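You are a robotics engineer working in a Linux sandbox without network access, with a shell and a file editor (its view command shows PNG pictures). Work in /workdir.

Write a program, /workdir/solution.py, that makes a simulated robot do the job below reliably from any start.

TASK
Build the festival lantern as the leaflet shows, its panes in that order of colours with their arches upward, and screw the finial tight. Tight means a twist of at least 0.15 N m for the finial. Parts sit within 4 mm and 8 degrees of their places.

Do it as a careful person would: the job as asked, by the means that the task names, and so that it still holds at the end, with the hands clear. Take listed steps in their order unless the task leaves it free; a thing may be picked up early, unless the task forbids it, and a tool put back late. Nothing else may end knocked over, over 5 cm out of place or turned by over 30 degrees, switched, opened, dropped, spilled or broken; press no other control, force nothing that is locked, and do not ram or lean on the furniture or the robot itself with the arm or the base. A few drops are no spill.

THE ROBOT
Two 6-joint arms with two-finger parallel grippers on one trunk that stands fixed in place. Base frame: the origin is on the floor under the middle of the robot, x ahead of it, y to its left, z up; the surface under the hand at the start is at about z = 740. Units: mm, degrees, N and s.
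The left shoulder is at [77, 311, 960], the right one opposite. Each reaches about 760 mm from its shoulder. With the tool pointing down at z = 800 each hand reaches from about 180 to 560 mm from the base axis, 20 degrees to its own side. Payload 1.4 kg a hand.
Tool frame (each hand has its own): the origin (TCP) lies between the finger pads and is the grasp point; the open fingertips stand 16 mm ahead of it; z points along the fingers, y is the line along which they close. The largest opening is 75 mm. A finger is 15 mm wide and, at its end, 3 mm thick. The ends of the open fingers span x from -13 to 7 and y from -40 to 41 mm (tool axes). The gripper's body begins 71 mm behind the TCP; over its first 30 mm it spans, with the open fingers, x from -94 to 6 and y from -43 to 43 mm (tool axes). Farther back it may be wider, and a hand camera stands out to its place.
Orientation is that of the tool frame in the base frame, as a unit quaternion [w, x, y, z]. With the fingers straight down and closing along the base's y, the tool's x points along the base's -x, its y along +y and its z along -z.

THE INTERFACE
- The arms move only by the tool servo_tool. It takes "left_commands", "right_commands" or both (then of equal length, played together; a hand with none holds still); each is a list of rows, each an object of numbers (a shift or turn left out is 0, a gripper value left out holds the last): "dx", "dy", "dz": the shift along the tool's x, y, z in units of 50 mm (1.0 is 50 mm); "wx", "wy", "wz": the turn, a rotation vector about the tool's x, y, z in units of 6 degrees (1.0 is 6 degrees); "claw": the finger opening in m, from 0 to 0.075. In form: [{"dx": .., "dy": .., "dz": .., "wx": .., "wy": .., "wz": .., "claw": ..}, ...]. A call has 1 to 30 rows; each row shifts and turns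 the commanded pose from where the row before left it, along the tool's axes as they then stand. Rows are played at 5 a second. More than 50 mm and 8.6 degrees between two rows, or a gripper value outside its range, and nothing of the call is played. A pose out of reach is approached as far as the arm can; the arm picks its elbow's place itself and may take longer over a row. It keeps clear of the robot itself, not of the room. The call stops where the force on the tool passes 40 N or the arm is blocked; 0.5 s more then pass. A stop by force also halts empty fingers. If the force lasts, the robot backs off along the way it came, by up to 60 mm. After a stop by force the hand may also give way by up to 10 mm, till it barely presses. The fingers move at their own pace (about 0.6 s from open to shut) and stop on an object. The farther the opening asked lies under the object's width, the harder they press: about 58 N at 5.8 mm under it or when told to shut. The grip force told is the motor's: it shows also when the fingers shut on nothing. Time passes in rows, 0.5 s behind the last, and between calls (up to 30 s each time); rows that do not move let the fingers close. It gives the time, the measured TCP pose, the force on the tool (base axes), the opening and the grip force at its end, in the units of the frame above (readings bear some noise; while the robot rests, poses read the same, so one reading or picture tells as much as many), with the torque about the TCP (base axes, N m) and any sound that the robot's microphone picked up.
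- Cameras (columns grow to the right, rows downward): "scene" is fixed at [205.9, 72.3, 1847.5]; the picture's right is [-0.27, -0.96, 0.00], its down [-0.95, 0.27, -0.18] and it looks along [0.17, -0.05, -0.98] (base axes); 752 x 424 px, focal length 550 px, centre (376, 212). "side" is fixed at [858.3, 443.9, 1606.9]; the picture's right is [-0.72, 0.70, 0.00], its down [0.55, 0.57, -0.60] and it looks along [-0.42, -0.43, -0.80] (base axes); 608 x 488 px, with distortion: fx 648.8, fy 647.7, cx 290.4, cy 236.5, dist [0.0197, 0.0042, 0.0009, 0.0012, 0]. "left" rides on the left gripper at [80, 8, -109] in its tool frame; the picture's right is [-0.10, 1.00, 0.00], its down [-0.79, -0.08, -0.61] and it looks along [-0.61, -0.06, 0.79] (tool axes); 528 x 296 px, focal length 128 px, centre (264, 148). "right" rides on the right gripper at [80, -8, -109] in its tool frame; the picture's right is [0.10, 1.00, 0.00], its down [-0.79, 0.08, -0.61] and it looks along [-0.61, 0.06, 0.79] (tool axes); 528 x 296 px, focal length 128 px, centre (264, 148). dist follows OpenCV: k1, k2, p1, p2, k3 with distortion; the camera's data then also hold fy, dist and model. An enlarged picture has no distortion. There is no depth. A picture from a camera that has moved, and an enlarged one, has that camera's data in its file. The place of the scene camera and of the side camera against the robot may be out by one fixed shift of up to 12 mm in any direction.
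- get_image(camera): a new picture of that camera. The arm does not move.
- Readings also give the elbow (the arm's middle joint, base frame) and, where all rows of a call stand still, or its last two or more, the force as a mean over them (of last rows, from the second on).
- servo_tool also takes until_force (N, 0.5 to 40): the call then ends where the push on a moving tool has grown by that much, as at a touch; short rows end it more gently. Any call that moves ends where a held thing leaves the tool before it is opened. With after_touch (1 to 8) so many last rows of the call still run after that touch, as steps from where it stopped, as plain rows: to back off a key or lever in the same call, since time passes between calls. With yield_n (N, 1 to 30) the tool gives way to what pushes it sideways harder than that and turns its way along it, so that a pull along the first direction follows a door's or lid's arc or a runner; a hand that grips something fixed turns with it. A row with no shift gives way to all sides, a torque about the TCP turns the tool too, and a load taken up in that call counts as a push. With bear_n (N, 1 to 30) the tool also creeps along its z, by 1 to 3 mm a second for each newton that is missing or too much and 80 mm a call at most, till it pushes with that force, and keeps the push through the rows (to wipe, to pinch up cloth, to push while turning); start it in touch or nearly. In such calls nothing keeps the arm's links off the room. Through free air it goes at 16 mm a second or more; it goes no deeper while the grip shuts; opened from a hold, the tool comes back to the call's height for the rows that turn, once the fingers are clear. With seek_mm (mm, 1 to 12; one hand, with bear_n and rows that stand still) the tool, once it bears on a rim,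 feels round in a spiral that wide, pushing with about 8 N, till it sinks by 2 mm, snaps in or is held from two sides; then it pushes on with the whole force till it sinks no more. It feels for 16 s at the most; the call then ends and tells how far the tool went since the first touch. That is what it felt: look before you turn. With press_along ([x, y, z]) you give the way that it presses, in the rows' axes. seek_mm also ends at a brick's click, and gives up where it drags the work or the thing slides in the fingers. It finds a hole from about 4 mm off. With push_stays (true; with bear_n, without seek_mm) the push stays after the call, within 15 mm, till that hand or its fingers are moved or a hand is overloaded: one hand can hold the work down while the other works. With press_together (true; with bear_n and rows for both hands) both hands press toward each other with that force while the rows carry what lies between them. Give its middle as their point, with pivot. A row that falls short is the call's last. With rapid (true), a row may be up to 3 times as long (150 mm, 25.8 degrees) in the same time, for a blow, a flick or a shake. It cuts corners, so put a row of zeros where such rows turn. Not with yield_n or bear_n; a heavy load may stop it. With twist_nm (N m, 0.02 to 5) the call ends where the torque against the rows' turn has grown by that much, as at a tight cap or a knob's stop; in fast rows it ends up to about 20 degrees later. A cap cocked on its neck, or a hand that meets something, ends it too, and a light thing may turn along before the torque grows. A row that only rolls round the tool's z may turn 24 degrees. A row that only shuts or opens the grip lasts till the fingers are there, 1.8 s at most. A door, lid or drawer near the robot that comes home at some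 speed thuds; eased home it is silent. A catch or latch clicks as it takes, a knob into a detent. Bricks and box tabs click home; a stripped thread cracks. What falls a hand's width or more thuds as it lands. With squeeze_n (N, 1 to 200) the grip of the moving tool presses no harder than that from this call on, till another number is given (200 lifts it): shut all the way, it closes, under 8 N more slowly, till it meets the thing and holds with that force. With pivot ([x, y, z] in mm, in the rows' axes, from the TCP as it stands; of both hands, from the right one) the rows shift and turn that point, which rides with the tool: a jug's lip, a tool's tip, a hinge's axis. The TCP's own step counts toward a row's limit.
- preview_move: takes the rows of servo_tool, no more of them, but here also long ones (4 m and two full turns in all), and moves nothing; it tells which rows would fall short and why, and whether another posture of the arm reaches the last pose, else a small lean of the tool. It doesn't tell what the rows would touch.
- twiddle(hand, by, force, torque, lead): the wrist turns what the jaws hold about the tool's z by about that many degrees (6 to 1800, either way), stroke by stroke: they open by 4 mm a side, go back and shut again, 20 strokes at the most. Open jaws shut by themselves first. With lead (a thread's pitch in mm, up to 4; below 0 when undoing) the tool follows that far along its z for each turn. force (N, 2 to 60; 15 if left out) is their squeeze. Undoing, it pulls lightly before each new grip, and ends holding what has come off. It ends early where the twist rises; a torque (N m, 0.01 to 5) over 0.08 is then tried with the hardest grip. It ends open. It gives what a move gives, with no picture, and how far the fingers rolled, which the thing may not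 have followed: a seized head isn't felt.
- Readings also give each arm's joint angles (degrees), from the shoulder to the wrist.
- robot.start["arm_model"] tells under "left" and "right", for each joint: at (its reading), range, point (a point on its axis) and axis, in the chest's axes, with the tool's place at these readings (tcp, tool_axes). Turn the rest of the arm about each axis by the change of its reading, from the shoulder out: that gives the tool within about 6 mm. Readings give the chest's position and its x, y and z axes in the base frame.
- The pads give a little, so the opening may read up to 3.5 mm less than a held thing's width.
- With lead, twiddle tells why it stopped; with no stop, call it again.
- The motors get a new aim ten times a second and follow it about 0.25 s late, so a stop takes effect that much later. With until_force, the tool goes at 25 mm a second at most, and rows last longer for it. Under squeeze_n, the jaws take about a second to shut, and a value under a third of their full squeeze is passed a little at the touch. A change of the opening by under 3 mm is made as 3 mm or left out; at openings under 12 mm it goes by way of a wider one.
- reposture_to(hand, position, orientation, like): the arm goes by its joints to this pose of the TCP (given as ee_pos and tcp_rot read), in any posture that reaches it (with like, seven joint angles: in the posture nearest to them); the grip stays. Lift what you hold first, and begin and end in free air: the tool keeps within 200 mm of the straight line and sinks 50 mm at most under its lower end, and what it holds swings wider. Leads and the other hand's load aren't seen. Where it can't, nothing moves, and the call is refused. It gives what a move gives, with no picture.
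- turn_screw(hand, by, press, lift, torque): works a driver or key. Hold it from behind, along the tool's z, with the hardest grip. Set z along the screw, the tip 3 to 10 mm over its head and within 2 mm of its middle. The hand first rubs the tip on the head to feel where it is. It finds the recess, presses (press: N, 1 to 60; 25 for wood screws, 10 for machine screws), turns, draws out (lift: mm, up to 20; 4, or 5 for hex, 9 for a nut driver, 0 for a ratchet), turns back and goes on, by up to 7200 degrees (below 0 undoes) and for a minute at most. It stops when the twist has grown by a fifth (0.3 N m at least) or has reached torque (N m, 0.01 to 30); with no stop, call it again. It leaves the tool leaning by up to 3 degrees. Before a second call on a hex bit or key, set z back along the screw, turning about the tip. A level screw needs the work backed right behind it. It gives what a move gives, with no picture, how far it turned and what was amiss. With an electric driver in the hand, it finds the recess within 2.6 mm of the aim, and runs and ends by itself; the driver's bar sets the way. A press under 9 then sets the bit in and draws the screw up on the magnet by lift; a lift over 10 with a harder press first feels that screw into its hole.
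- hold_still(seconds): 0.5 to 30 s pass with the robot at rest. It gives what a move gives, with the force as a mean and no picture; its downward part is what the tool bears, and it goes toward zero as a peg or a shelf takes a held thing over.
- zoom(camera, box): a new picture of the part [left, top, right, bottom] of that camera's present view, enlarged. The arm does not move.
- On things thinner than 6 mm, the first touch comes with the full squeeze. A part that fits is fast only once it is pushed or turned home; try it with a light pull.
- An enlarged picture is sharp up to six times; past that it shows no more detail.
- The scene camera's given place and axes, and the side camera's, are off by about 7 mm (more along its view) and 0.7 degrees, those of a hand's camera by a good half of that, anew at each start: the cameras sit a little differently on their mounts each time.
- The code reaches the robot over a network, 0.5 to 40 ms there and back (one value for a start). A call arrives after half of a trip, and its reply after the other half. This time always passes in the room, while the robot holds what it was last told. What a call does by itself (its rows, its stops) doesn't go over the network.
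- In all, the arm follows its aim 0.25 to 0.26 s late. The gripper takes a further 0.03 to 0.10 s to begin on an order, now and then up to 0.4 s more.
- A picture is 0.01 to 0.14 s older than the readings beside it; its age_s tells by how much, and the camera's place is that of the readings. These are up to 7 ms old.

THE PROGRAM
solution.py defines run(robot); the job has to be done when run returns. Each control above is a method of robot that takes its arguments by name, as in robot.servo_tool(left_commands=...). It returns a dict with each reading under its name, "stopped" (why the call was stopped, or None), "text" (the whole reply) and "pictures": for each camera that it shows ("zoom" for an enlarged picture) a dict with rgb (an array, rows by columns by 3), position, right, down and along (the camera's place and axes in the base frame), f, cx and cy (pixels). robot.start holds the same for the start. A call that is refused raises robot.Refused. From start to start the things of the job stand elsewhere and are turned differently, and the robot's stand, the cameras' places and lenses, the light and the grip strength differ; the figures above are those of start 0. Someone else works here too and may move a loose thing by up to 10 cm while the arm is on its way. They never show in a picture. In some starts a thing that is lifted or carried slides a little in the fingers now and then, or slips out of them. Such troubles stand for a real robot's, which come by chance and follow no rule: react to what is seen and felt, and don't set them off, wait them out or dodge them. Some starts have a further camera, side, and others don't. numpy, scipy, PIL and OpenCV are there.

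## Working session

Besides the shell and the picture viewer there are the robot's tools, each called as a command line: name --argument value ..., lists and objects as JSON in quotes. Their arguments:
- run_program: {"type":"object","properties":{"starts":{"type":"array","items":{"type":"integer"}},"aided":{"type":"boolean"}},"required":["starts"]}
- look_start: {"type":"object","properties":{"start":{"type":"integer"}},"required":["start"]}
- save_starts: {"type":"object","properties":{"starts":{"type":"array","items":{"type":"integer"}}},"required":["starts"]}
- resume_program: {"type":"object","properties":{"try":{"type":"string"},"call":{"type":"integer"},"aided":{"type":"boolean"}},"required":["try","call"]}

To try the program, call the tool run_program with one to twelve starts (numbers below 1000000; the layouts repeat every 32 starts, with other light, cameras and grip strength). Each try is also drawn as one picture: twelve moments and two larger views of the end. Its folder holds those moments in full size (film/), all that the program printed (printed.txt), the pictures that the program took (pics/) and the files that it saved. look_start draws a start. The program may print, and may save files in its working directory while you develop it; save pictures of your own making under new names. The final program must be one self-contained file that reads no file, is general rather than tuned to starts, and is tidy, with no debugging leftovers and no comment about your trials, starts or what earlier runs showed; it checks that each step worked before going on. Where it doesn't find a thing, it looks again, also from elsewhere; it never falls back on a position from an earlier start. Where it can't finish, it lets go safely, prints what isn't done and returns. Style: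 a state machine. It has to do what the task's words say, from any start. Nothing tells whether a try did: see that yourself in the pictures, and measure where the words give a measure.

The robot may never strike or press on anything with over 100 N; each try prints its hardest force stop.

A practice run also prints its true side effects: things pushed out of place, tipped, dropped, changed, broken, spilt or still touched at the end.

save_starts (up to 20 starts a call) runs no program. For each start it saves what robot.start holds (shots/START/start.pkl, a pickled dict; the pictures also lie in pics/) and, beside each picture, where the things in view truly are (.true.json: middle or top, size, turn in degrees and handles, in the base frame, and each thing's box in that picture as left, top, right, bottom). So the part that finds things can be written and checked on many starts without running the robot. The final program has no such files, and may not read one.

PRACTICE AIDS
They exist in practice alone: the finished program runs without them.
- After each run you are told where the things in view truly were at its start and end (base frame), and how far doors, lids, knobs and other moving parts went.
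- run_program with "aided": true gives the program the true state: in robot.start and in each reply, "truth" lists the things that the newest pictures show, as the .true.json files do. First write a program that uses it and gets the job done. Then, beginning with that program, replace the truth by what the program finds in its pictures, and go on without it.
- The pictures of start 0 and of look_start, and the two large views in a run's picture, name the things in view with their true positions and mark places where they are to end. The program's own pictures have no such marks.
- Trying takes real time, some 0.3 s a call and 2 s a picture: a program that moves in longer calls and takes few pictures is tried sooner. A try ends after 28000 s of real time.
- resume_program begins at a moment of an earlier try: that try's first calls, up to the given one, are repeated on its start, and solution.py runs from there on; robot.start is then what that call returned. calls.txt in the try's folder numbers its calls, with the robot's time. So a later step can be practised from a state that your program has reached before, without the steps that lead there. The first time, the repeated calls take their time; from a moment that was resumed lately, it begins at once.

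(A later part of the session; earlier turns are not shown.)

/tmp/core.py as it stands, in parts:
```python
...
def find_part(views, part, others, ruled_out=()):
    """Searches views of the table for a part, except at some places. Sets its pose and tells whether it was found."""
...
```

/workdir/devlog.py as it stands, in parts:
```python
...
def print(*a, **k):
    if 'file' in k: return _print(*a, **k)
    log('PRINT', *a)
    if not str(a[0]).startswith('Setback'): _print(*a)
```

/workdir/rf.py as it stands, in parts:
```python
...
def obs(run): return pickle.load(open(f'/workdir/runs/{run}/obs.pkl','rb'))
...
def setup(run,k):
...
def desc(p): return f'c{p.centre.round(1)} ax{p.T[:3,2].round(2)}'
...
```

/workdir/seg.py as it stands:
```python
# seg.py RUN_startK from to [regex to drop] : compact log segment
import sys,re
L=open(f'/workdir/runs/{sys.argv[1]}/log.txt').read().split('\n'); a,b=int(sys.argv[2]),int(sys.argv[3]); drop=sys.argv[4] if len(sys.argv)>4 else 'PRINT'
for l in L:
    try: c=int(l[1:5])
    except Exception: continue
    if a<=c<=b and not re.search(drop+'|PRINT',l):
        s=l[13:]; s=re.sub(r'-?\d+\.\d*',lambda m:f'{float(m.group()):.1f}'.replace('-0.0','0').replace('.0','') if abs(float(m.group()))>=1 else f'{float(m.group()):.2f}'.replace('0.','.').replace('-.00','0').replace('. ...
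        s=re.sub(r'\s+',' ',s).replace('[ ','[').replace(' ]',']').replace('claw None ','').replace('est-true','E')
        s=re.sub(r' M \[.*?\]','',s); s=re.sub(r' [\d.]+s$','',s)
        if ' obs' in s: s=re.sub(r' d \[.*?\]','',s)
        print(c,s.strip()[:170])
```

```bash
cd /workdir && for s in runs/04[89]_start*; do grep -a -m8 "FIND find_part" $s/log.txt | grep -a -E "ring|dome" | sed -E 's/.*True (ring|dome) (\[[^]]*\]).*est-true (\[[^]]*\]).*(perched [A-Za-z]*).*/\1 \2 \3 \4/' | tr '\n' ' '; echo $s; done | cut -c1-200; cat rf.py; cat src/e_kit.py
```

```text
dome [ 113.57 -410.19    0.57] [ 0.22 -0.69  0.56] perched True ring [  56.   -209.34    0.26] [-0.03 -0.33  0.26] perched True runs/048_start108
dome [  26.4  -373.41    0.97] [ 0.02 -0.46  0.96] perched True ring [  15.04 -200.33    0.08] [ 0.03 -0.32  0.08] perched False dome [  60.71 -344.84    0.06] [ 0.65 -1.71  0.06] perched False runs/0
dome [  84.55 -371.77    0.54] [ 0.14 -0.53  0.54] perched True ring [  15.06 -200.28    0.06] [ 0.05 -0.28  0.06] perched False runs/048_start110
dome [  50.72 -346.42    0.06] [ 0.65 -1.32  0.06] perched False ring [  15.09 -200.25    0.07] [ 0.09 -0.24  0.07] perched False runs/048_start111
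dome [ 129.06 -399.06   -0.76] [ 0.06 -0.41  0.69] perched True ring [  15.02 -200.26    0.08] [ 0.02 -0.25  0.08] perched False runs/048_start112
dome [  64.64 -371.56    1.02] [ 0.13 -0.45  1.01] perched True ring [  15.1  -200.33    0.04] [ 0.1  -0.33  0.04] perched False runs/048_start113
dome [  15.56 -387.09    0.89] [ 0.08 -0.6   0.88] perched True ring [  15.07 -200.34    0.02] [ 0.07 -0.34  0.02] perched False runs/048_start114
dome [  30.24 -426.38   -1.73] [-0.15 -1.26  0.89] perched True ring [  15.01 -200.46    0.09] [-0.   -0.45  0.09] perched False runs/048_start115
dome [ 108.72 -371.78    0.69] [ 0.27 -0.48  0.69] perched True ring [ -44.02 -198.42    0.06] [-0.03 -0.42  0.06] perched False runs/048_start116
dome [-127.94 -394.2     0.9 ] [-0.24 -0.36  0.89] perched True ring [  15.07 -200.35    0.07] [ 0.06 -0.34  0.07] perched False ring [ -31.64 -214.9     0.05] [0.35 0.11 0.05] perched False runs/048_
dome [  41.65 -395.12    0.7 ] [ 0.2  -0.62  0.69] perched True ring [-134.56 -264.86    2.37] [-0.56  0.14  2.37] perched True runs/048_start118
dome [ -54.54 -425.68   -1.79] [ 0.02 -0.89  0.78] perched True ring [  15.05 -200.44    0.05] [ 0.05 -0.45  0.05] perched False runs/048_start119
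dome [ -51.9  -405.58    0.94] [-0.2  -0.61  0.93] perched True ring [  15.   -200.37    0.08] [-0.   -0.36  0.08] perched False runs/049_start128
dome [   9.49 -383.76    0.36] [ 0.3  -0.59  0.36] perched True ring [  53.98 -224.32    0.44] [-0.04 -0.31  0.44] perched True runs/049_start129
dome [  16.25 -437.99   -2.71] [ 0.28 -0.57  1.05] perched True ring [  -9.89 -267.51    0.02] [ 0.1  -0.52  0.02] perched False runs/049_start130
dome [-110.61 -448.65   -3.43] [ 0.08 -0.85  0.37] perched True ring [ -47.86 -249.4     0.03] [ 0.14 -0.4   0.03] perched False runs/049_start131
dome [ -33.61 -398.22    0.89] [ 0.03 -0.56  0.88] perched True ring [  54.93 -214.12    0.65] [-0.07 -0.11  0.65] perched True runs/049_start132
dome [  59.93 -310.79    0.04] [ 0.84 -0.77  0.04] perched False ring [-134.74 -233.04    2.52] [-0.74 -0.03  2.52] perched True dome [  66.83 -183.24    0.04] [ 0.74 -0.23  0.04] perched False runs/0
dome [  78.75 -429.91   -2.36] [ 0.33 -0.15  0.2 ] perched True ring [  41.05 -191.21    0.02] [ 0.05 -0.21  0.02] perched False runs/049_start134
dome [ 118.71 -394.29    0.65] [ 0.29 -0.76  0.64] perched True ring [  -1.06 -238.4     0.07] [-0.06 -0.39  0.07] perched False runs/049_start135
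dome [-150.98 -314.83    0.65] [-0.14 -0.44  0.65] perched True ring [  15.01 -200.41    0.03] [ 0.01 -0.41  0.03] perched False runs/049_start136
dome [   7.45 -372.05    1.16] [-0.01 -0.02  1.15] perched True ring [ -57.98 -200.16    0.07] [ 0.02 -0.15  0.07] perched False runs/049_start137
dome [ 113.66 -410.29    0.93] [ 0.29 -0.52  0.93] perched True ring [  55.09 -207.25   10.3 ] [-0.91  1.73 10.3 ] perched False runs/049_start140
dome [  50.91 -346.12    0.06] [ 0.83 -1.03  0.06] perched False ring [  15.13 -200.3     0.03] [ 0.13 -0.3   0.03] perched False runs/049_start143
from dev import *
# replay of FIND entries
@functools.cache
def obs(run): return pickle.load(open(f'/workdir/runs/{run}/obs.pkl','rb'))
def entry(run,call,kind=None):
    O=obs(run); return next(k for k,o in enumerate(O) if o['n']==-1 and o['call']==call and (kind is None or o['find']==kind))
def setup(run,k):
    O=obs(run); o=O[k]; F=fixtures(); F[2].T=o['base']
    leaf=Body('leaflet', [Hull(np.r_[LEAFLET, LEAFLET * [0, 1, 0] + [150, 0, 0]], 'other')], o['leaf'])
    others=F+[leaf]+[Part(n,T.copy()) for n,T in o['parts']]; p=Part(o['name'],o['T0'].copy()); pm=picmap(run); n=len(o['cams'])
    if o['find']=='find_near':
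        prev=[q for q in O[:k] if q['n']>0][-n:]; fs=[pm[q['call']-len(q['cams'])+2] for q in prev]
    else: fs=[pm[c] for c in sorted(c for c in pm if c<=o['call'])[-n:]]
    vs=[View(loadpic(f),Body('c',T=T.copy()),b) for f,T,b in zip(fs,o['camT'],o['bals'])]
    return o,vs,p,others
def desc(p): return f'c{p.centre.round(1)} ax{p.T[:3,2].round(2)}'
if __name__=='__main__':
    run=sys.argv[1]; o,vs,p,others=setup(run,entry(run,int(sys.argv[2]),'find_near')); ims=[]
    print('run gave',o['ok'],carry(o['T'],p.middle),o['T'][:3,2])
    c=likely_poses(vs,p,others,p.centre,22,[p.T]); C=[v.camera.T.copy() for v in vs]
    for s,T in [(0,p.T)]+c:
        p.T=T; a=desc(p); sc,p.T,per=settle(vs,p,others,vs[1:]); m=Match(vs,others+[p],{p:[.01]*6},[4],[p],3.0)
        print(f'{s:.0f}',a,'->',desc(p),f'{sc:.0f}',per,'ev',np.round(evidence(vs,p,others,110)),'sup',np.round(m.support(p,2),2),f'h{p.height_over_ground(p.T):.1f}')
        ims+= [overlay(v,others+[p],1,only=[p]) for v in vs]
    sheet(ims,len(vs)*(2 if len(vs)==1 else 1),'v/a.png')

# ---------------------------------------------------------------------------- the kit and the hands

TABLE_Z, TABLE_LOW, TABLE_HIGH = -9.0, (-230.0, -750.0), (420.0, 480.0)
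LEAFLET = np.array([(0, -211, 0), (0, 211, 0), (130, 211, 268), (130, -211, 268)], float)   # about the middle of its foot
MAT_LOW, MAT_HIGH = np.array([-200.0, -410.0]), np.array([120.0, 410.0])
FLOOR_Z, RIM_Z = 16.0, 28.0     # the top of the lantern's base, and of its sockets and rails
SOCKET_RADIUS = 66.0
SLOT_RADIUS = SOCKET_RADIUS * math.cos(math.pi / 6)
PILLAR_STANDS = [pose((x, y, 0)) for x in (-100, -25, 50) for y in (145, 200)]
PANE_STANDS = [pose((x, y, 0)) for x in (-100, -25, 50) for y in (272, 352)]
PANE_COLOURS = ('green', 'blue', 'pink')    # as on the leaflet: from the back round to the left, twice


def rail(T, profile, material, faces=()):
    """A bar along y beside a pane's foot, with this profile of (x, z)."""
    return Hull(carry(T, [(x, y, z) for x, z in profile for y in (-22.6, 22.6)]), material, faces)


def fixtures():
    """The table, the board, the lantern's base and the stands."""
    tops = [(UP, 'wood')] + [(polar(1, angle, 0.85), 'wood') for angle in range(0, 360, 60)]
    base = [Hull(hexagon(76.2, 0) + hexagon(76.2, 14.1) + hexagon(74.6, FLOOR_Z), 'wood side', tops),
            Lathe([(26.4, FLOOR_Z, 'brass side'), (26.4, 20.4, 'brass'), (23.8, 20.4, 'brass side'), (23.8, FLOOR_Z, '')])]
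    for angle in range(0, 360, 60):
        base.append(Lathe([(8.5, FLOOR_Z, 'brass side'), (8.5, RIM_Z, 'brass'), (5.8, RIM_Z, 'brass'),
                           (4.8, RIM_Z - 1, 'brass side'), (4.8, FLOOR_Z, '')], polar(SOCKET_RADIUS, angle + 30)))
        for side in (0, 180):
            T = spun(angle + side, polar(SLOT_RADIUS, angle))
            profile = [(2.25, FLOOR_Z), (5.65, FLOOR_Z), (5.65, RIM_Z), (3.65, RIM_Z), (2.25, RIM_Z - 1.4)]
            base.append(rail(T, profile, 'brass side', [(UP, 'brass'), (T[:3, :3] @ [-1, 0, 1], 'brass')]))
    stands = [Lathe([(9.45, 0, 'stand'), (9.45, 11.8, 'stand'), (5, 11.8, 'stand'), (5, 0, '')], T[:3, 3])
              for T in PILLAR_STANDS]
    stands += [rail(T @ spun(side), [(2.4, 0), (5.3, 0), (5.3, 11), (2.4, 11)], 'stand')
               for T in PANE_STANDS for side in (0, 180)]
    return [Body('table', [Hull(box((*TABLE_LOW, -40), (*TABLE_HIGH, TABLE_Z)), 'table')]),
            Body('board', [Hull(box((*MAT_LOW, TABLE_Z), (*MAT_HIGH, 0)), 'board', [(UP, 'mat')])]),
            Body('base', base), Body('stands', stands)]


def pane_solids(colour):
    arch = [(18, 15.5), (18, 60), (15, 69), (0, 79.5)]
    window = [(x, side * y, z) for x in (-2.05, 2.05) for side in (-1, 1) for y, z in arch]
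    return [Hull(box((-2, -23.5, 0), (2, 23.5, 86)), colour, [((1, 0, 0), 'frame'), ((-1, 0, 0), 'frame')]),
            Hull(window, colour)]


SOLIDS = {
    'holder': [Lathe([(0, 0, 'gilt'), (22.5, 0, 'outer gilt'), (23, 0.5, 'outer gilt'), (23, 15.2, 'gilt'), (22.4, 15.8, 'gilt'),
                      (20.4, 15.8, 'gilt'), (19.5, 14.9, 'inner gilt'), (19.5, 8.3, 'gilt'), (0, 8.3, '')])],
    'candle': [Lathe([(0, 0, 'wax'), (19, 0, 'wax'), (19, 29.8, 'wax'), (18.1, 30.7, 'wax'), (1.5, 30.7, 'flame'),
                      (4.5, 38.5, 'flame'), (3.6, 45, 'flame'), (0, 52, '')])],
    'pillar': [Lathe([(0, 0, 'gilt'), (3.4, 0, 'gilt'), (4.5, 2.5, 'gilt'), (4.5, 12, 'wood side'), (7.2, 12, 'wood side'),
                      (7.2, 14.5, 'frame'), (7.2, 19, 'wood side'), (7.2, 83, 'frame'), (7.2, 87.5, 'wood side'),
                      (7.2, 90, 'wood side'), (3.9, 90, 'gilt'), (3.9, 100, 'gilt'), (0.8, 106, 'gilt'), (0, 106, '')])],
    'ring': [Hull(hexagon(71, 0) + hexagon(71, 12), 'wood side', [(UP, 'wood'), (-UP, 'wood')],
                  [(0, 0, 45.8)] + [(*polar(SOCKET_RADIUS, 30 + 60 * k)[:2], 4.5) for k in range(6)])],
    'dome': [Lathe([(0, 0, 'gilt'), (44, 0, 'gilt'), (44, 7.2, 'gilt'), (52, 7.2, 'gilt'), (52, 10, 'gilt'), (47.6, 10, 'red')]
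                   + [(47.6 * math.cos(a), 16 + 36.8 * math.sin(a), 'red') for a in np.linspace(0.02, 1.25, 8)]
                   + [(11.2, 51.9, 'gilt'), (11.2, 54.6, 'gilt'), (8.8, 54.6, 'gilt'), (8.8, 68, 'gilt'),
                      (2.9, 68, 'gilt'), (2.9, 88, 'gilt'), (1.5, 90, 'gilt'), (0, 90, '')])],
    'bead': [Lathe([(3.5, 1.2, 'bead'), (4.8, 0, 'bead'), (9.1, 0, 'bead'), (12.6, 3, 'bead'), (12.6, 11.3, 'bead'),
                    (9.1, 14.3, 'bead'), (4.8, 14.3, 'bead'), (3.5, 13.1, 'finger'), (3.5, 1.2, '')])],
    'finial': [Lathe([(0, 12, 'bore'), (3.3, 12, 'bore'), (3.3, 0, 'gilt'), (10, 0, 'gilt'), (12.75, 2.2, 'gilt'),
                      (12.75, 14, 'gilt'), (6, 20.3, 'gilt'), (0.9, 34, 'gilt'), (0, 34, '')])],
    **{colour: pane_solids(colour) for colour in PANE_COLOURS},
}

PADS = pose((0.8, 0, 12))   # where the fingers take things, in the tool's frame
FINGER = ((16, -5, 6.7, 2.7), (-11.8, -26.1, 7.4, 7.1), (-44.5, -62, 7, 21.2), (-60, -94, 7, 27))  # z, x, x, thickness


@functools.cache
def hand_solids(gap):
    """The fingers at this opening, the gripper's body and the wrist, in the tool's frame."""
    solids = [Hull(box((-94, -45, -101), (7, 45, -60)), 'finger'), Hull(box((-80, -36, -200), (-10, 36, -101)), 'finger')]
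    for side in (1, -1):
        rings = [[(x, side * (gap / 2 + y), z) for x in (low, high) for y in (0, thick)] for z, low, high, thick in FINGER]
        solids += [Hull(a + b, 'finger') for a, b in zip(rings, rings[1:])]
    return solids


CAMERA_SOLIDS = [Hull(box((-12, -12, -27), (12, 12, -3)), 'finger'),     # its case and its stalk, in its own frame
                 Hull(np.r_[box((-6, -10, -21), (6, -10, -9)), box((-6, -85, 20), (6, -85, 32))], 'finger')]
```

```bash
cd /workdir && export OMP_NUM_THREADS=1 OPENBLAS_NUM_THREADS=1 && cat dev.py | head -60 && cat > t_ring.py <<'E'
from rf import *
import dev
run='049_start140'; O=obs(run)
k=[k for k,o in enumerate(O) if o['n']==-1 and o['name']=='ring'][0]
o,vs,p,others=setup(run,k)
print(o['T'].round(2))
G=find_part.__globals__; s0=G['settle']
def st(views,part,others,loose=()):
    a=desc(part); r=s0(views,part,others,loose); print(a,'->',round(r[0]),r[1][:3,3].round(1),r[1][:3,2].round(2),r[2]); return r
G['settle']=st
for i in range(2):
    print(find_part(vs,p,others),p.T[:3,3],p.perched)
E
python3 t_ring.py
```

```text
import os, pickle, json, glob, sys, time
_src=''.join(open(f).read() for f in sorted(glob.glob('/workdir/src/*.py')))
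open('/tmp/core.py','w').write(_src)
exec(compile(_src,'/tmp/core.py','exec'))
np.set_printoptions(precision=2, suppress=True, linewidth=200)
ORIGIN={0:(465,-30),1:(465,20),2:(465,-80),3:(565,70),4:(465,-30),5:(465,20),6:(515,20),7:(515,-80),8:(465,-80),9:(415,-30),10:(465,-30),11:(515,20),12:(565,70),13:(465,20),14:(515,-80),15:(565,-30),16:(465,20),17:(515,20),18:(465,20),19:(515,20),20:(465,20),21:(515,-80),22:(515,-30),23:(465,20)}
def origin(n): return np.array([*ORIGIN[n%32],749.])
def q2R(q): return Rotation.from_quat([q[1],q[2],q[3],q[0]]).as_matrix()
def loadpic(f):
    c=json.load(open(f[:-4]+'.json')); c['rgb']=cv2.imread(f)[:,:,::-1].copy(); return c
def cam_pose(c):
    u,_,v=np.linalg.svd(np.array([c['right'],c['down'],c['along']],float).T); return pose(c['position'],u@v)
def overlay(view,scene,scale=2,match=None,spacing=3,only=None):
    im=cv2.resize(view.rgb[:,:,::-1],None,fx=scale,fy=scale,interpolation=cv2.INTER_CUBIC)
    eye=view.camera.world[:3,3]
    for b in only or scene:
        if not b.solids: continue
        loc,d=view.outline(b,spacing); P=carry(b.world,loc); px=view.project(P); i=np.flatnonzero(view.inside(px))
        if not len(i): continue
        al=unit(view.project(P[i]+.01*d[i]@b.world[:3,:3].T)-px[i]); n=al[:,::-1]*[1,-1]
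        dep,_,_=view.cast(scene,np.r_[px[i]-.004*n,px[i]+.004*n]); ok=np.abs(dep.reshape(2,-1).min(0)-np.linalg.norm(P[i]-eye,axis=1))<1.2
        for p in px[i][ok]:
            q=np.round((p+.5)*scale-.5).astype(int); im[q[1]:q[1]+1,q[0]:q[0]+1]=(0,255,0)
    if match:
        for e in match.edges:
            if e.view is view:
                for p,w,m in zip(e.found,e.weight,e.misses()):
                    if w>.3 and abs(m)>1.5: cv2.circle(im,tuple(np.round((p+.5)*scale-.5).astype(int)),1,(0,0,255),-1)
    return im
def sheet(ims,nc,out):
    H=max(i.shape[0] for i in ims); W=max(i.shape[1] for i in ims)
    ims=[cv2.copyMakeBorder(i,0,H-i.shape[0],0,W-i.shape[1],0) for i in ims]
    while len(ims)%nc: ims.append(ims[0]*0)
    cv2.imwrite(out,np.vstack([np.hstack(ims[i:i+nc]) for i in range(0,len(ims),nc)]))
def stocked():
    s=fixtures()+[Body('pillar',SOLIDS['pillar'],T.copy()) for T in PILLAR_STANDS]
    return s+[Body(c,SOLIDS[c],T.copy()) for c,T in zip(['pink','blue','blue','green','green','pink'],PANE_STANDS)]
def wide_of(run,o):
    "the wide picture that belongs to an observation record"
    best=None
    for f in glob.glob(f'/workdir/runs/{run}/pics/*_{o["side"]}.json'):
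        d=norm(np.array(json.load(open(f))['position'])-carry(o['read'],[80,8 if o['side']=='left' else -8,-109]))
        if best is None or d<best[0]: best=(d,f[:-5]+'.png')
    return View(loadpic(best[1]),Body('c',T=o['tool']@o['mount']),o['bal'])
@functools.cache
def picmap(run):
    calls=[int(l.split()[0]) for l in open(f'/workdir/runs/{run}/calls.txt') if l.split()[3] in('zoom','get_image')]
    fs=sorted((f for f in glob.glob(f'/workdir/runs/{run}/pics/*.png') if not os.path.basename(f).startswith('000')),key=lambda f:int(os.path.basename(f).split('_')[0]))
    return dict(zip(calls,fs))
def rebuild(run,O,k):
    "views, scene and parts of observation k"
    o=O[k]; n=len(o['cams']); d=f'/workdir/runs/{run}/pics/'; tools=[]
    def hand(o):
        t=Body('hand',hand_solids(round(o['gap'])),o['tool'].copy()); c=Body('cam',CAMERA_SOLIDS,o['mount'].copy(),t); tools.extend([t,c]); return c
    c=hand(o); vs=[]
    for j in range(n):
        f=picmap(run)[o['call']-n+1+j]
        if j==2: w=[p for p in O[:k] if p['side'] not in (o['side'],'')][-1]; vs.append(View(loadpic(f),hand(w),w['bal']))
        else: vs.append(View(loadpic(f),c,o['bal']))
    parts=[Part(n,T.copy(),s) for n,T,s,_ in o['parts']]; F=fixtures()
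[[   0.92    0.39   -0.     55.09]
 [  -0.39    0.92   -0.   -207.25]
 [  -0.      0.      1.     10.3 ]
 [   0.      0.      0.      1.  ]]
c[  51.2 -199.6   51.8] ax[-0.31  0.49  0.82] -> 10075 [  54.2 -203.6   25.2] [ 0. -0.  1.] False
c[  56.2 -208.5   12.5] ax[-0.07  0.04 -1.  ] -> 10557 [  56.  -209.    13.2] [-0.  0. -1.] True
c[  54.7 -206.3   27.3] ax[-0.05 -0.26 -0.96] -> 8386 [  54.6 -205.1   32.7] [-0.05 -0.22 -0.97] True
c[  50.9 -201.1   45.6] ax[ 0.24 -0.44 -0.87] -> 10332 [  54.3 -204.    36. ] [-0.  0. -1.] False
c[  53.6 -205.7   21.8] ax[ 0.2   0.01 -0.98] -> 10659 [  55.4 -207.9   19.2] [ 0.    0.01 -1.  ] True
c[  55.1 -205.2   29.7] ax[0.16 0.25 0.95] -> 10026 [  53.8 -206.5   18.1] [0.06 0.09 0.99] True
c[  56.  -207.8   22.5] ax[ 0.14 -0.15 -0.98] -> 10656 [  55.4 -207.9   19.4] [ 0.    0.01 -1.  ] True
c[  54.1 -203.4   31.3] ax[0.05 0.33 0.94] -> 8138 [  54.5 -207.4   22.9] [-0.02  0.28  0.96] True
True [  55.41 -207.8     7.23] True
c[  50.7 -202.7   37.6] ax[-0.    0.42  0.91] -> 7392 [  54.4 -205.5   31.2] [-0.12  0.41  0.91] True
c[  55.3 -207.3   16.3] ax[-0.11  0.07 -0.99] -> 10579 [  56.  -208.9   13.9] [-0.  0. -1.] True
c[  52.6 -204.3   26.5] ax[ 0.27 -0.09 -0.96] -> 10521 [  54.9 -207.1   23.7] [ 0.01  0.02 -1.  ] True
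c[  50.4 -200.1   49.3] ax[-0.31  0.45  0.84] -> 10343 [  54.3 -204.    24. ] [ 0. -0.  1.] False
c[  54.6 -201.6   41.6] ax[-0.08  0.51  0.86] -> 7361 [  54.7 -204.6   36.6] [-0.14  0.42  0.89] True
c[  52.3 -203.8   25.9] ax[ 0.18 -0.17 -0.97] -> 11892 [  55.1 -207.3   22.3] [ 0.  0. -1.] False
c[  55.8 -207.8   16.1] ax[ 0.02  0.12 -0.99] -> 10614 [  55.9 -208.9   14.2] [-0.  0. -1.] True
c[  54.8 -209.5    7. ] ax[-0.01  0.01  1.  ] -> 10573 [  56.  -209.1    0.7] [ 0. -0.  1.] True
True [  55.09 -207.25   10.3 ] False
```

```bash
cd /workdir && grep -a -c "cannot be put anywhere" runs/04[5-9]_start*/log.txt | grep -v ":0"; python3 seg.py 049_start132 1135 1165 | cut -c1-230 | head -50; python3 seg.py 049_start136 1016 1024 | cut -c1-230 | head -20
```

```text
1135 obs294 l tcp [6.4 5.7 210.9] sup 221/.39
1135 finial [7.7 6.1 193.4] ax[-.16 -.58] moved [-.08 -.06 -.68 -.07 -.02 0] sup 24/.36
1135 dome [7.9 7.1 112.9] ax[-.11 -.64] | E [6.8 13.6 -3.1] tilt 6 moved [.02 -.16 .03 0 -.02 0] sup 146/.42
1135 ring [3.8 2 107] ax[.03 -.35] | E [2.8 11 -.01] tilt 0 moved [-1.3 .10 .03 -.03 -.01 -1.4] sup 5/.07
1135 ROOF a-60 h80.5 sway [2.7 2.6] tw -8.7 push 0 Fz .40 Mz -.02 raw -.02 trim [-.20 9.3] hand[-7 -1 10 0 -1 2] d [1 -7] y3 r [1 -9] y30
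1136 play l n2 tcp [5.5 3 211.5] err [1.2 -.30 -1.1] .23 F [-.50 1.3 .20] gap 25 g36.7
1139 obs295 l tcp [6.7 4.5 210.7] sup 215/.38
1139 finial [8.4 6 192.8] ax[-.18 -.60] moved [-.01 -.11 -.71 -.11 -.05 0] sup 20/.31
1139 dome [8.5 7.1 113] ax[-.09 -.69] | E [8.5 15.5 -4] tilt 7 moved [.12 -.04 .05 .01 -.01 0] sup 144/.41
1139 ring [4.4 1.9 107] ax[.04 -.38] | E [4.4 11.9 .05] tilt 0 moved [-.25 -.45 .05 0 -.03 .83] sup 4/.05
1139 ROOF a-60 h79.8 sway [3.2 2.5] tw -7.9 push 0 Fz .20 Mz -.06 raw -.06 trim [-.20 9.3] hand[-8 -2 11 0 -1 2] d [0 -9] y3 r [0 -10] y30
1140 play l n3 claw 42 tcp [5.7 3.9 210.4] err [.20 -.91 -1.4] .11 F [1.1 -.80 -.50] gap 42 g.10
1140 STATE reach finial sb0 rt2058
1141 play l n5 tcp [11.2 30 225.8] err [.71 -1.8 -2.7] .41 F [-.30 -.30 .40] gap 42 g.10
1142 play r n20 tcp [-278 -470.4 251.3] err [-4.2 -1.1 -.03] .53 F [.30 .20 -1] gap 74.6 g0
1143 play l n20 claw 42 tcp [-14.4 21.9 240.6] err [-.17 -2.3 .35] .23 F [.50 -.60 .20] gap 42 g.10
1145 obs296 l tcp [-16.5 18.1 242.7] sup 110/.44
1147 obs297 l tcp [-17.5 18.5 243.1] sup 148/.39
1147 finial [7.9 7.6 192.8] ax[-.03 -.72] moved [.01 0 .03 0 -.01 0] sup 1/.02
1147 dome [7.9 8.6 113] ax[-.03 -.71] | E [7.9 6 -2] tilt 8 moved [-.11 .04 -.01 0 0 0] sup 62/.36
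1147 ring [4.4 3.1 107] ax[.08 -.39] | E [4.4 3 1] tilt 0 moved [.73 -.37 -.03 .03 -.02 5.3] sup 36/.48
1147 ROOF a0 h79.8 sway [3.3 3.3] tw -2.6 push 0 Fz .20 Mz .03 raw .02 trim [0 0] hand[-13 -7 -34 1 0 0] d [0 2] y2 r [0 0] y30
1147 SETBACK reach the finial is not on its stud
1147 STATE recover finial sb1 rt2071
1147 STATE examine finial sb1 rt2071
1148 play l n8 tcp [3.8 7.5 305.9] err [-.27 -1.1 -1] .31 F [-.50 1.3 -.50] gap 42 g.10
1150 obs298 l tcp [4.5 7.9 306.1] sup 113/.47
1151 play l n11 tcp [6.8 3.9 307.8] err [.07 -1.3 -.48] .29 F [-1.2 .50 -.50] gap 42 g.10
1153 obs299 l tcp [7 2.4 309.2] sup 87/.46
1153 FIND find_near True finial [4.9 -.40 199.7] ax[1.8 -9.2] z.99 perched True moved 12.7
1153 STATE choose finial sb1 rt2081
1153 STATE plan finial sb1 rt2081
1153 take r at [5 0 200] tilt41 w25.5 c6.3 q[27 24 87 34 70 -12] | put r at [7 8 202] tilt35 w25.5 c6.7 q[34 27 80 40 93 7]
1153 STATE fetch finial sb1 rt2092
1155 play l n36 tcp [-274.3 539.5 249.7] err [-.54 -.71 -1] .31 F [.50 .60 0] gap 42 g0
1156 play r n30 claw 41.5 tcp [-7.8 -15.9 289.9] err [-2.6 -.15 1.8] .18 F [.20 .20 1] gap 41.8 g.10
1158 obs300 r tcp [-7.4 -16.7 290.6] sup 251/.56
1158 finial [2 -1.7 199.8] ax[2 -9.2] moved [-2.6 1.8 .15 .22 .14 .19] sup 45/.61
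1159 play r n5 tcp [-8.3 -21.4 247] err [-1.6 -2.3 -1.6] .35 F [.80 .50 -.50] gap 41.8 g.10
1161 obs301 r tcp [-8.2 -21.5 246.7] sup 213/.49
1161 finial [3.1 -.71 200.1] ax[2.1 -9.2] moved [1.5 -.39 .26 .08 -.01 .04] sup 41/.46
1162 play r n5 tcp [-1.9 -8.6 219.5] err [-2.6 -1.6 1.7] .37 F [.20 .80 -.10] gap 41.8 g0
1164 obs302 r tcp [-1.4 -8.5 219.6] sup 139/.39
1164 finial [3 .29 200.9] ax[2.2 -9.3] moved [.87 .69 .57 .07 .01 .05] sup 38/.42
1165 play r n6 claw 0 {'squeeze_n': 40} tcp [-1 -9.2 218.5] err [-2.1 -2.3 .57] .32 F [-1.3 .10 .50] gap 24.8 g36.9
1016 play r n3 claw 42 tcp [-6.6 10.4 217.2] err [1.1 .48 2.3] .39 F [.10 .50 -.70] gap 41.8 g0
1016 STATE reach finial sb0 rt1889
1017 play r n5 tcp [-25.8 28.4 237.6] err [1.1 .53 3.3] .39 F [-.10 -2.1 -1.7] gap 41.8 g0
1018 play r n30 claw 42 tcp [-22.3 -11 254.7] err [-.95 .97 2.1] .14 F [-1 -.60 .80] gap 41.8 g.10
1020 obs266 r tcp [-22.5 -10.9 254.8] sup 135/.54
1022 obs267 r tcp [-22.5 -10.7 254.6] sup 209/.47
1022 finial [4.2 1.1 205.2] ax[-.55 .07] moved [0 -.05 .07 -.02 0 0] sup 7/.10
1022 dome [5 1.1 111.7] ax[-.54 .06] | E [3.6 .10 -3.4] tilt 4 moved [.31 -.11 .04 .01 0 0] sup 57/.37
1022 ring [1.9 .27 106.4] ax[-.19 0] | E [.85 .27 .40] tilt 0 moved [.12 .53 0 .02 -.01 -.50] sup 34/.49
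1022 ROOF a0 h93.6 sway [1 .20] tw .30 push 0 Fz .80 Mz -.02 raw -.02 trim [0 0] hand[-11 2 -35 0 0 0] d [1 1] y141 r [1 0] y-150
1022 SETBACK reach the finial is not on its stud
1022 STATE recover finial sb1 rt1901
1022 STATE examine finial sb1 rt1901
1023 play r n9 tcp [-3.7 .98 288.4] err [.32 .62 .49] .19 F [-1.4 0 -.90] gap 41.8 g.10
```

```bash
cd /workdir && python3 seg.py 049_start137 105 165 ' obs|^ *$|moved' | cut -c1-260 | head -70; cat src/f_linkage.py src/i_room.py
```

```text
105 STATE release holder sb0 rt241
106 play r n3 claw 64 tcp [1.3 -.01 37.4] err [-.11 .53 -.53] .31 F [.60 1.6 -.20] gap 64 g.10
107 play r n5 tcp [1.6 .17 70.7] err [-.46 .64 -1.6] .45 F [.10 -.10 -1.2] gap 64 g.20
107 STATE check holder sb0 rt245
113 STATE choose holder sb0 rt251
113 STATE plan candle sb0 rt251
113 STATE examine candle sb0 rt251
114 play r n19 tcp [-203.3 -288.3 100.7] err [.72 .18 .93] .48 F [.90 .30 1] gap 64 g.10
117 play r n29 tcp [-208.8 -280.7 174] err [-.19 1.6 1.9] .36 F [.40 -.50 -.30] gap 64 g0
119 STATE choose candle sb0 rt264
119 STATE plan candle sb0 rt264
119 take r at [-206 -305 -1] tilt29 w38 c2.1 q[-35 29 137 38 73 1] | put r at [1 0 24] tilt40 w38 c9.7 q[58 48 96 33 129 -94]
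119 STATE fetch candle sb0 rt264
120 OUTOFREACH ["right hand out of reach, approached as far as the arm can: row 15 (row 15: the arm would meet the robot's body; short by 9 mm and 6 degrees)"]
121 play r n19 claw 56 tcp [-211.2 -298.5 124.3] err [.65 19 26.8] 18.4 F [-.50 -1 -.60] gap 55.9 g.10
121 SETBACK fetch the right arm was stopped: out of reach
121 STATE recover candle sb1 rt267
122 play l n22 tcp [-227.6 531.1 253.3] err [-.26 -.31 .26] .23 F [-.30 .30 .10] gap 75.1 g0
122 STATE examine candle sb1 rt270
123 play r n8 tcp [-210.4 -301.6 157.2] err [-.38 .19 .38] .60 F [-.30 -.40 0] gap 55.9 g0
126 OUTOFREACH ["right hand out of reach, approached as far as the arm can: row 10 (row 10: the arm would meet the robot's body; short by 0 mm and 4 degrees)"]
127 play r n24 tcp [-217.7 -293.3 178.2] err [-16.1 -6.5 77.3] 54.5 F [.40 -.10 .30] gap 55.9 g.20
127 SETBACK examine the right arm was stopped: out of reach
127 STATE recover candle sb2 rt277
127 STATE examine candle sb2 rt277
128 play r n11 tcp [-210.3 -301.6 156.9] err [-.04 .20 .64] .62 F [.50 -.20 -.30] gap 55.9 g.10
131 OUTOFREACH ["right hand out of reach, approached as far as the arm can: row 11 (row 11: the arm would meet the robot's body; short by 0 mm and 4 degrees)"]
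132 play r n24 tcp [-218 -292.8 179.4] err [-16.5 -5.7 78.5] 47.1 F [-.20 -.20 .30] gap 55.9 g0
132 SETBACK examine the right arm was stopped: out of reach
132 STATE recover candle sb3 rt284
132 STATE examine candle sb3 rt285
133 OUTOFREACH ["right hand out of reach, approached as far as the arm can: row 2 (row 2: the arm would meet the robot's body; short by 2 mm and 6 degrees)"]
134 play r n15 tcp [-218 -292.8 179.4] err [-16.6 -5.9 78.2] 47.2 F [.40 -.90 -.50] gap 55.9 g.10
134 SETBACK examine the right arm was stopped: out of reach
134 STATE recover candle sb4 rt287
134 STATE examine candle sb4 rt287
135 OUTOFREACH ["right hand out of reach, approached as far as the arm can: row 2 (row 2: the arm would meet the robot's body; short by 1 mm and 6 degrees)"]
136 play r n15 tcp [-218 -292.8 179.3] err [-16.6 -5.9 78.1] 47.3 F [.90 -.30 .90] gap 55.9 g.20
136 SETBACK examine the right arm was stopped: out of reach
136 STATE recover candle sb5 rt290
136 STATE examine candle sb5 rt290
137 OUTOFREACH ["right hand out of reach, approached as far as the arm can: row 2 (row 2: the arm would meet the robot's body; short by 1 mm and 6 degrees)"]
138 play r n15 tcp [-218 -292.8 179.3] err [-16.6 -5.9 78.1] 47.3 F [.50 -.30 -.50] gap 55.9 g0
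138 SETBACK examine the right arm was stopped: out of reach
138 STATE recover candle sb6 rt292
138 STATE examine candle sb6 rt292
139 play r n15 tcp [-203.2 -287.4 101.5] err [1.2 .71 1.6] .73 F [-.30 .20 .80] gap 55.9 g0
142 play r n28 tcp [-209.2 -303.7 158] err [-.05 .85 1.7] .94 F [-.10 -.10 0] gap 55.9 g0
144 STATE choose candle sb6 rt306
144 STATE plan candle sb6 rt306
144 take r at [-206 -306 -2] tilt19 w38 c2.3 q[-13 25 137 38 89 -6] | put r at [1 0 24] tilt40 w38 c9.7 q[58 48 96 34 129 -93]
144 STATE fetch candle sb6 rt307
145 play r n18 claw 56 tcp [-205.3 -307.4 100.3] err [.58 .77 2.1] .87 F [.40 -.40 .10] gap 55.9 g.10
148 play r n6 tcp [-206.1 -308.5 60.1] err [.09 .40 2.5] .86 F [.40 .20 .40] gap 55.9 g.10
151 play r n6 tcp [-210.7 -307.2 27.2] err [.41 -.29 1.5] .67 F [-.40 .10 .90] gap 55.9 g.20
154 play r n6 claw 0 {'squeeze_n': 30} tcp [-210.4 -306.7 27] err [.42 .21 1] .89 F [.10 -.40 .20] gap 36.7 g25.7
155 play r n2 tcp [-209.7 -306.1 29.6] err [1 .40 .16] .73 F [-.10 -.50 -.10] gap 36.7 g26.2
156 play r n5 tcp [-209.1 -306.2 47.3] err [1.2 .66 .73] .59 F [-.10 -.10 -.60] gap 36.7 g25.9
158 STATE carry candle sb6 rt328
160 play r n31 tcp [-10.1 4.8 79.9] err [-4.7 1.9 -.02] .67 F [.70 0 -.30] gap 36.7 g26.1
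161 play l n28 claw 75 tcp [48.1 246.3 191.8] err [.58 .07 1.4] .23 F [-2.3 0 -.20] gap 75.1 g0

# ---------------------------------------------------------------------------- an arm's joints

class Linkage:
    """The six moving joints of an arm, in the robot's base frame: turn, shoulder, elbow, and three at the wrist."""

    MOVING = [0, 1, 3, 4, 5, 6]

    def __init__(self, model, chest):
        self.rest = np.array(model['at'])[self.MOVING]
        self.limits = np.array(model['range'])[self.MOVING]
        self.points = carry(chest, np.array(model['point'])[self.MOVING])
        self.axes = unit(np.array(model['axis'])[self.MOVING] @ chest[:3, :3].T)
        self.tool = chest @ pose(model['tcp'], squared(np.array(model['tool_axes']).T))
        foot, shoulder, elbow, wrist, hinge, roll = self.points
        self.sense = np.sign(self.axes[0, 2])
        self.root = np.array([foot[0], foot[1], shoulder[2]])
        self.offset = norm(shoulder - self.root)
        self.upper, self.fore = norm(elbow - shoulder), norm(wrist - elbow)
        self.kink = angle_between(wrist - elbow, UP) - self.rest[1] - self.rest[2]
        crossing = hinge + self.axes[4] * ((roll - hinge) @ self.axes[4])
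        self.neck, self.crossing = norm(crossing - wrist), carry(inverse(self.tool), crossing)

    def chain(self, joints):
        """The tool's pose, and a point and the direction of each joint's axis."""
        T, points, axes = np.eye(4), [], []
        for point, axis, angle in zip(self.points, self.axes, joints - self.rest):
            points.append(carry(T, point))
            axes.append(T[:3, :3] @ axis)
            rotation = turn(axis * angle)
            T = T @ pose(point - rotation @ point, rotation)
        return T @ self.tool, np.array(points), np.array(axes)

    def solve(self, T, clip=False):
        """The joint angles for a tool pose, or for a stack of them; out of reach they are NaN, or clipped."""
        x, z = T[..., :3, 0], T[..., :3, 2]
        wrist = T[..., :3, 3] + T[..., :3, :3] @ self.crossing - self.root
        azimuth = np.arctan2(wrist[..., 1], wrist[..., 0])
        cosine, sine = np.cos(azimuth), np.sin(azimuth)
        pitch = (np.arctan2(z[..., 0] * cosine + z[..., 1] * sine, z[..., 2]) + math.pi / 4) % (2 * math.pi) - math.pi / 4
        lean = np.arcsin(np.clip(z[..., 1] * cosine - z[..., 0] * sine, -1, 1))
        plain = np.stack([np.cos(pitch) * cosine, np.cos(pitch) * sine, -np.sin(pitch)], -1)
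        roll = np.arctan2((x * np.cross(z, plain)).sum(-1), (x * plain).sum(-1))
        out = np.hypot(wrist[..., 0], wrist[..., 1]) - self.offset - self.neck * np.sin(pitch)
        up = wrist[..., 2] - self.neck * np.cos(pitch)
        stretch = (out ** 2 + up ** 2 - self.upper ** 2 - self.fore ** 2) / (2 * self.upper * self.fore)
        bend = np.where(clip | (np.abs(stretch) <= 1), np.arccos(np.clip(stretch, -1, 1)), np.nan)
        shoulder = np.arctan2(out, up) - np.arctan2(self.fore * np.sin(bend), self.upper + self.fore * np.cos(bend))
        elbow = bend - math.radians(self.kink)
        return np.degrees(np.stack([self.sense * azimuth, shoulder, elbow, pitch - shoulder - elbow,
                                    math.pi / 2 - self.sense * lean, self.sense * roll], -1))

    def margin(self, joints):
        """How far the joints are from their limits, and the elbow from straight."""
        room = np.minimum(joints - self.limits[:, 0], self.limits[:, 1] - joints).min(-1)
        return np.nan_to_num(np.minimum(room, (joints[..., 2] + self.kink - 14) / 3), nan=-99)


# ---------------------------------------------------------------------------- what is in the way

class Bulk:
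    """The room that a hand takes up at one opening, with what it holds, in the tool's frame."""

    def __init__(self, hulls):
        self.skin = np.concatenate([hull.skin(7.0) for hull in hulls])
        self.low, self.high = self.skin.min(0), self.skin.max(0)
        self.hulls = hulls

    @staticmethod
    @functools.cache
    def of_hand(gap):
        camera = box((70, -25, -140), (108, 25, -102))
        stalk = Hull(np.r_[camera, box((-20, -20, -150), (-10, 20, -105))], 'finger')
        heel = Hull(box((-98, -27 - gap / 2, -70), (-66, 27 + gap / 2, -50)), 'finger')
        return Bulk(hand_solids(gap) + [stalk, heel])

    @staticmethod
    def of_load(part):
        low, high = part.skin.min(0), part.skin.max(0)
        if part.name in PANE_COLOURS:
            corners = box(low, high)
        else:
            corners = [polar(1.035 * high[1], angle, z) for angle in range(0, 360, 30) for z in (low[2], high[2])]
        return Bulk([Hull(carry(part.T, corners), 'other')])

    def distance(self, points, limit):
        points = points[((points > self.low - limit) & (points < self.high + limit)).all(1)]
        return min([limit] + [distance_to(hull, points) for hull in self.hulls])


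def distance_to(hull, points):
    return (hull.planes[:, :3] @ points.T + hull.planes[:, 3:]).max(0).min(initial=np.inf)


class Room:
    """The things round the robot, as far as they are known."""

    FAR = 25.0

    def __init__(self, board, leaflet):
        self.fixtures, self.parts = fixtures(), []
        self.mishaps = []   # poses of a hand in which something has gone wrong
        _, mat, self.base, stands = self.fixtures
        self.fittings, self.stands = (np.concatenate([solid.skin(3.0) for solid in solids])
                                      for solids in (self.base.solids[1:], stands.solids))
        table = box((-400, -1000, -60), (600, 1000, TABLE_Z))
        self.leaflet = Body('leaflet', [Hull(np.r_[LEAFLET, LEAFLET * [0, 1, 0] + [150, 0, 0]], 'other')], leaflet)
        leaflet = carry(leaflet, (self.leaflet.solids[0].corners - [75, 0, 0]) * [1.12, 1.02, 1.1] + [75, 0, 0])
        chest = carry(inverse(board), box((-100, -450, 600), (163, 450, 853)))
        self.floors = [Hull(table, 'table'), mat.solids[0]]
        shoulders = [carry(inverse(board), [polar(67, angle, z) + [60, y, 0] for angle in range(0, 360, 30) for z in (600, 1000)])
                     for y in (-300, 300)]
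        self.walls = [Hull(corners, 'other') for corners in [leaflet, chest] + shoulders]

    def scene(self, *without):
        return self.fixtures + [self.leaflet] + [part for part in self.parts if part not in without]

    def obstacles(self, *without):
        parts = [part for part in self.parts if part not in without and (part.parent is None or part.rides_on(self.base))]
        return np.concatenate([self.stands, carry(self.base.T, self.fittings)] + [carry(part.world, part.berth) for part in parts])

    def clearance(self, arm, joints, bulks, obstacles):
        """How far a hand, its load and its wrist are from the ground, and from all other things."""
        T, links = arm.bones(joints)
        skin = carry(T, np.concatenate([bulk.skin for bulk in bulks]))
        obstacles = obstacles[np.abs(obstacles - T[:3, 3]).max(1) < 330]
        local = carry(inverse(T), obstacles)
        high = obstacles[obstacles[:, 2] > links[:, 2].min() - 70][::3]
        around = [bulk.distance(local, self.FAR) for bulk in bulks]
        around += [min(distance_to(wall, skin) - 4, distance_to(wall, links) - 42) for wall in self.walls]
        around.append(np.linalg.norm(high[:, None] - links, axis=2).min(initial=np.inf) - 42)
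        below = [distance_to(floor, skin) for floor in self.floors]
        below.append(distance_to(self.base.solids[0], carry(inverse(self.base.T), skin)))
        return min(self.FAR, *below), min(around)
```

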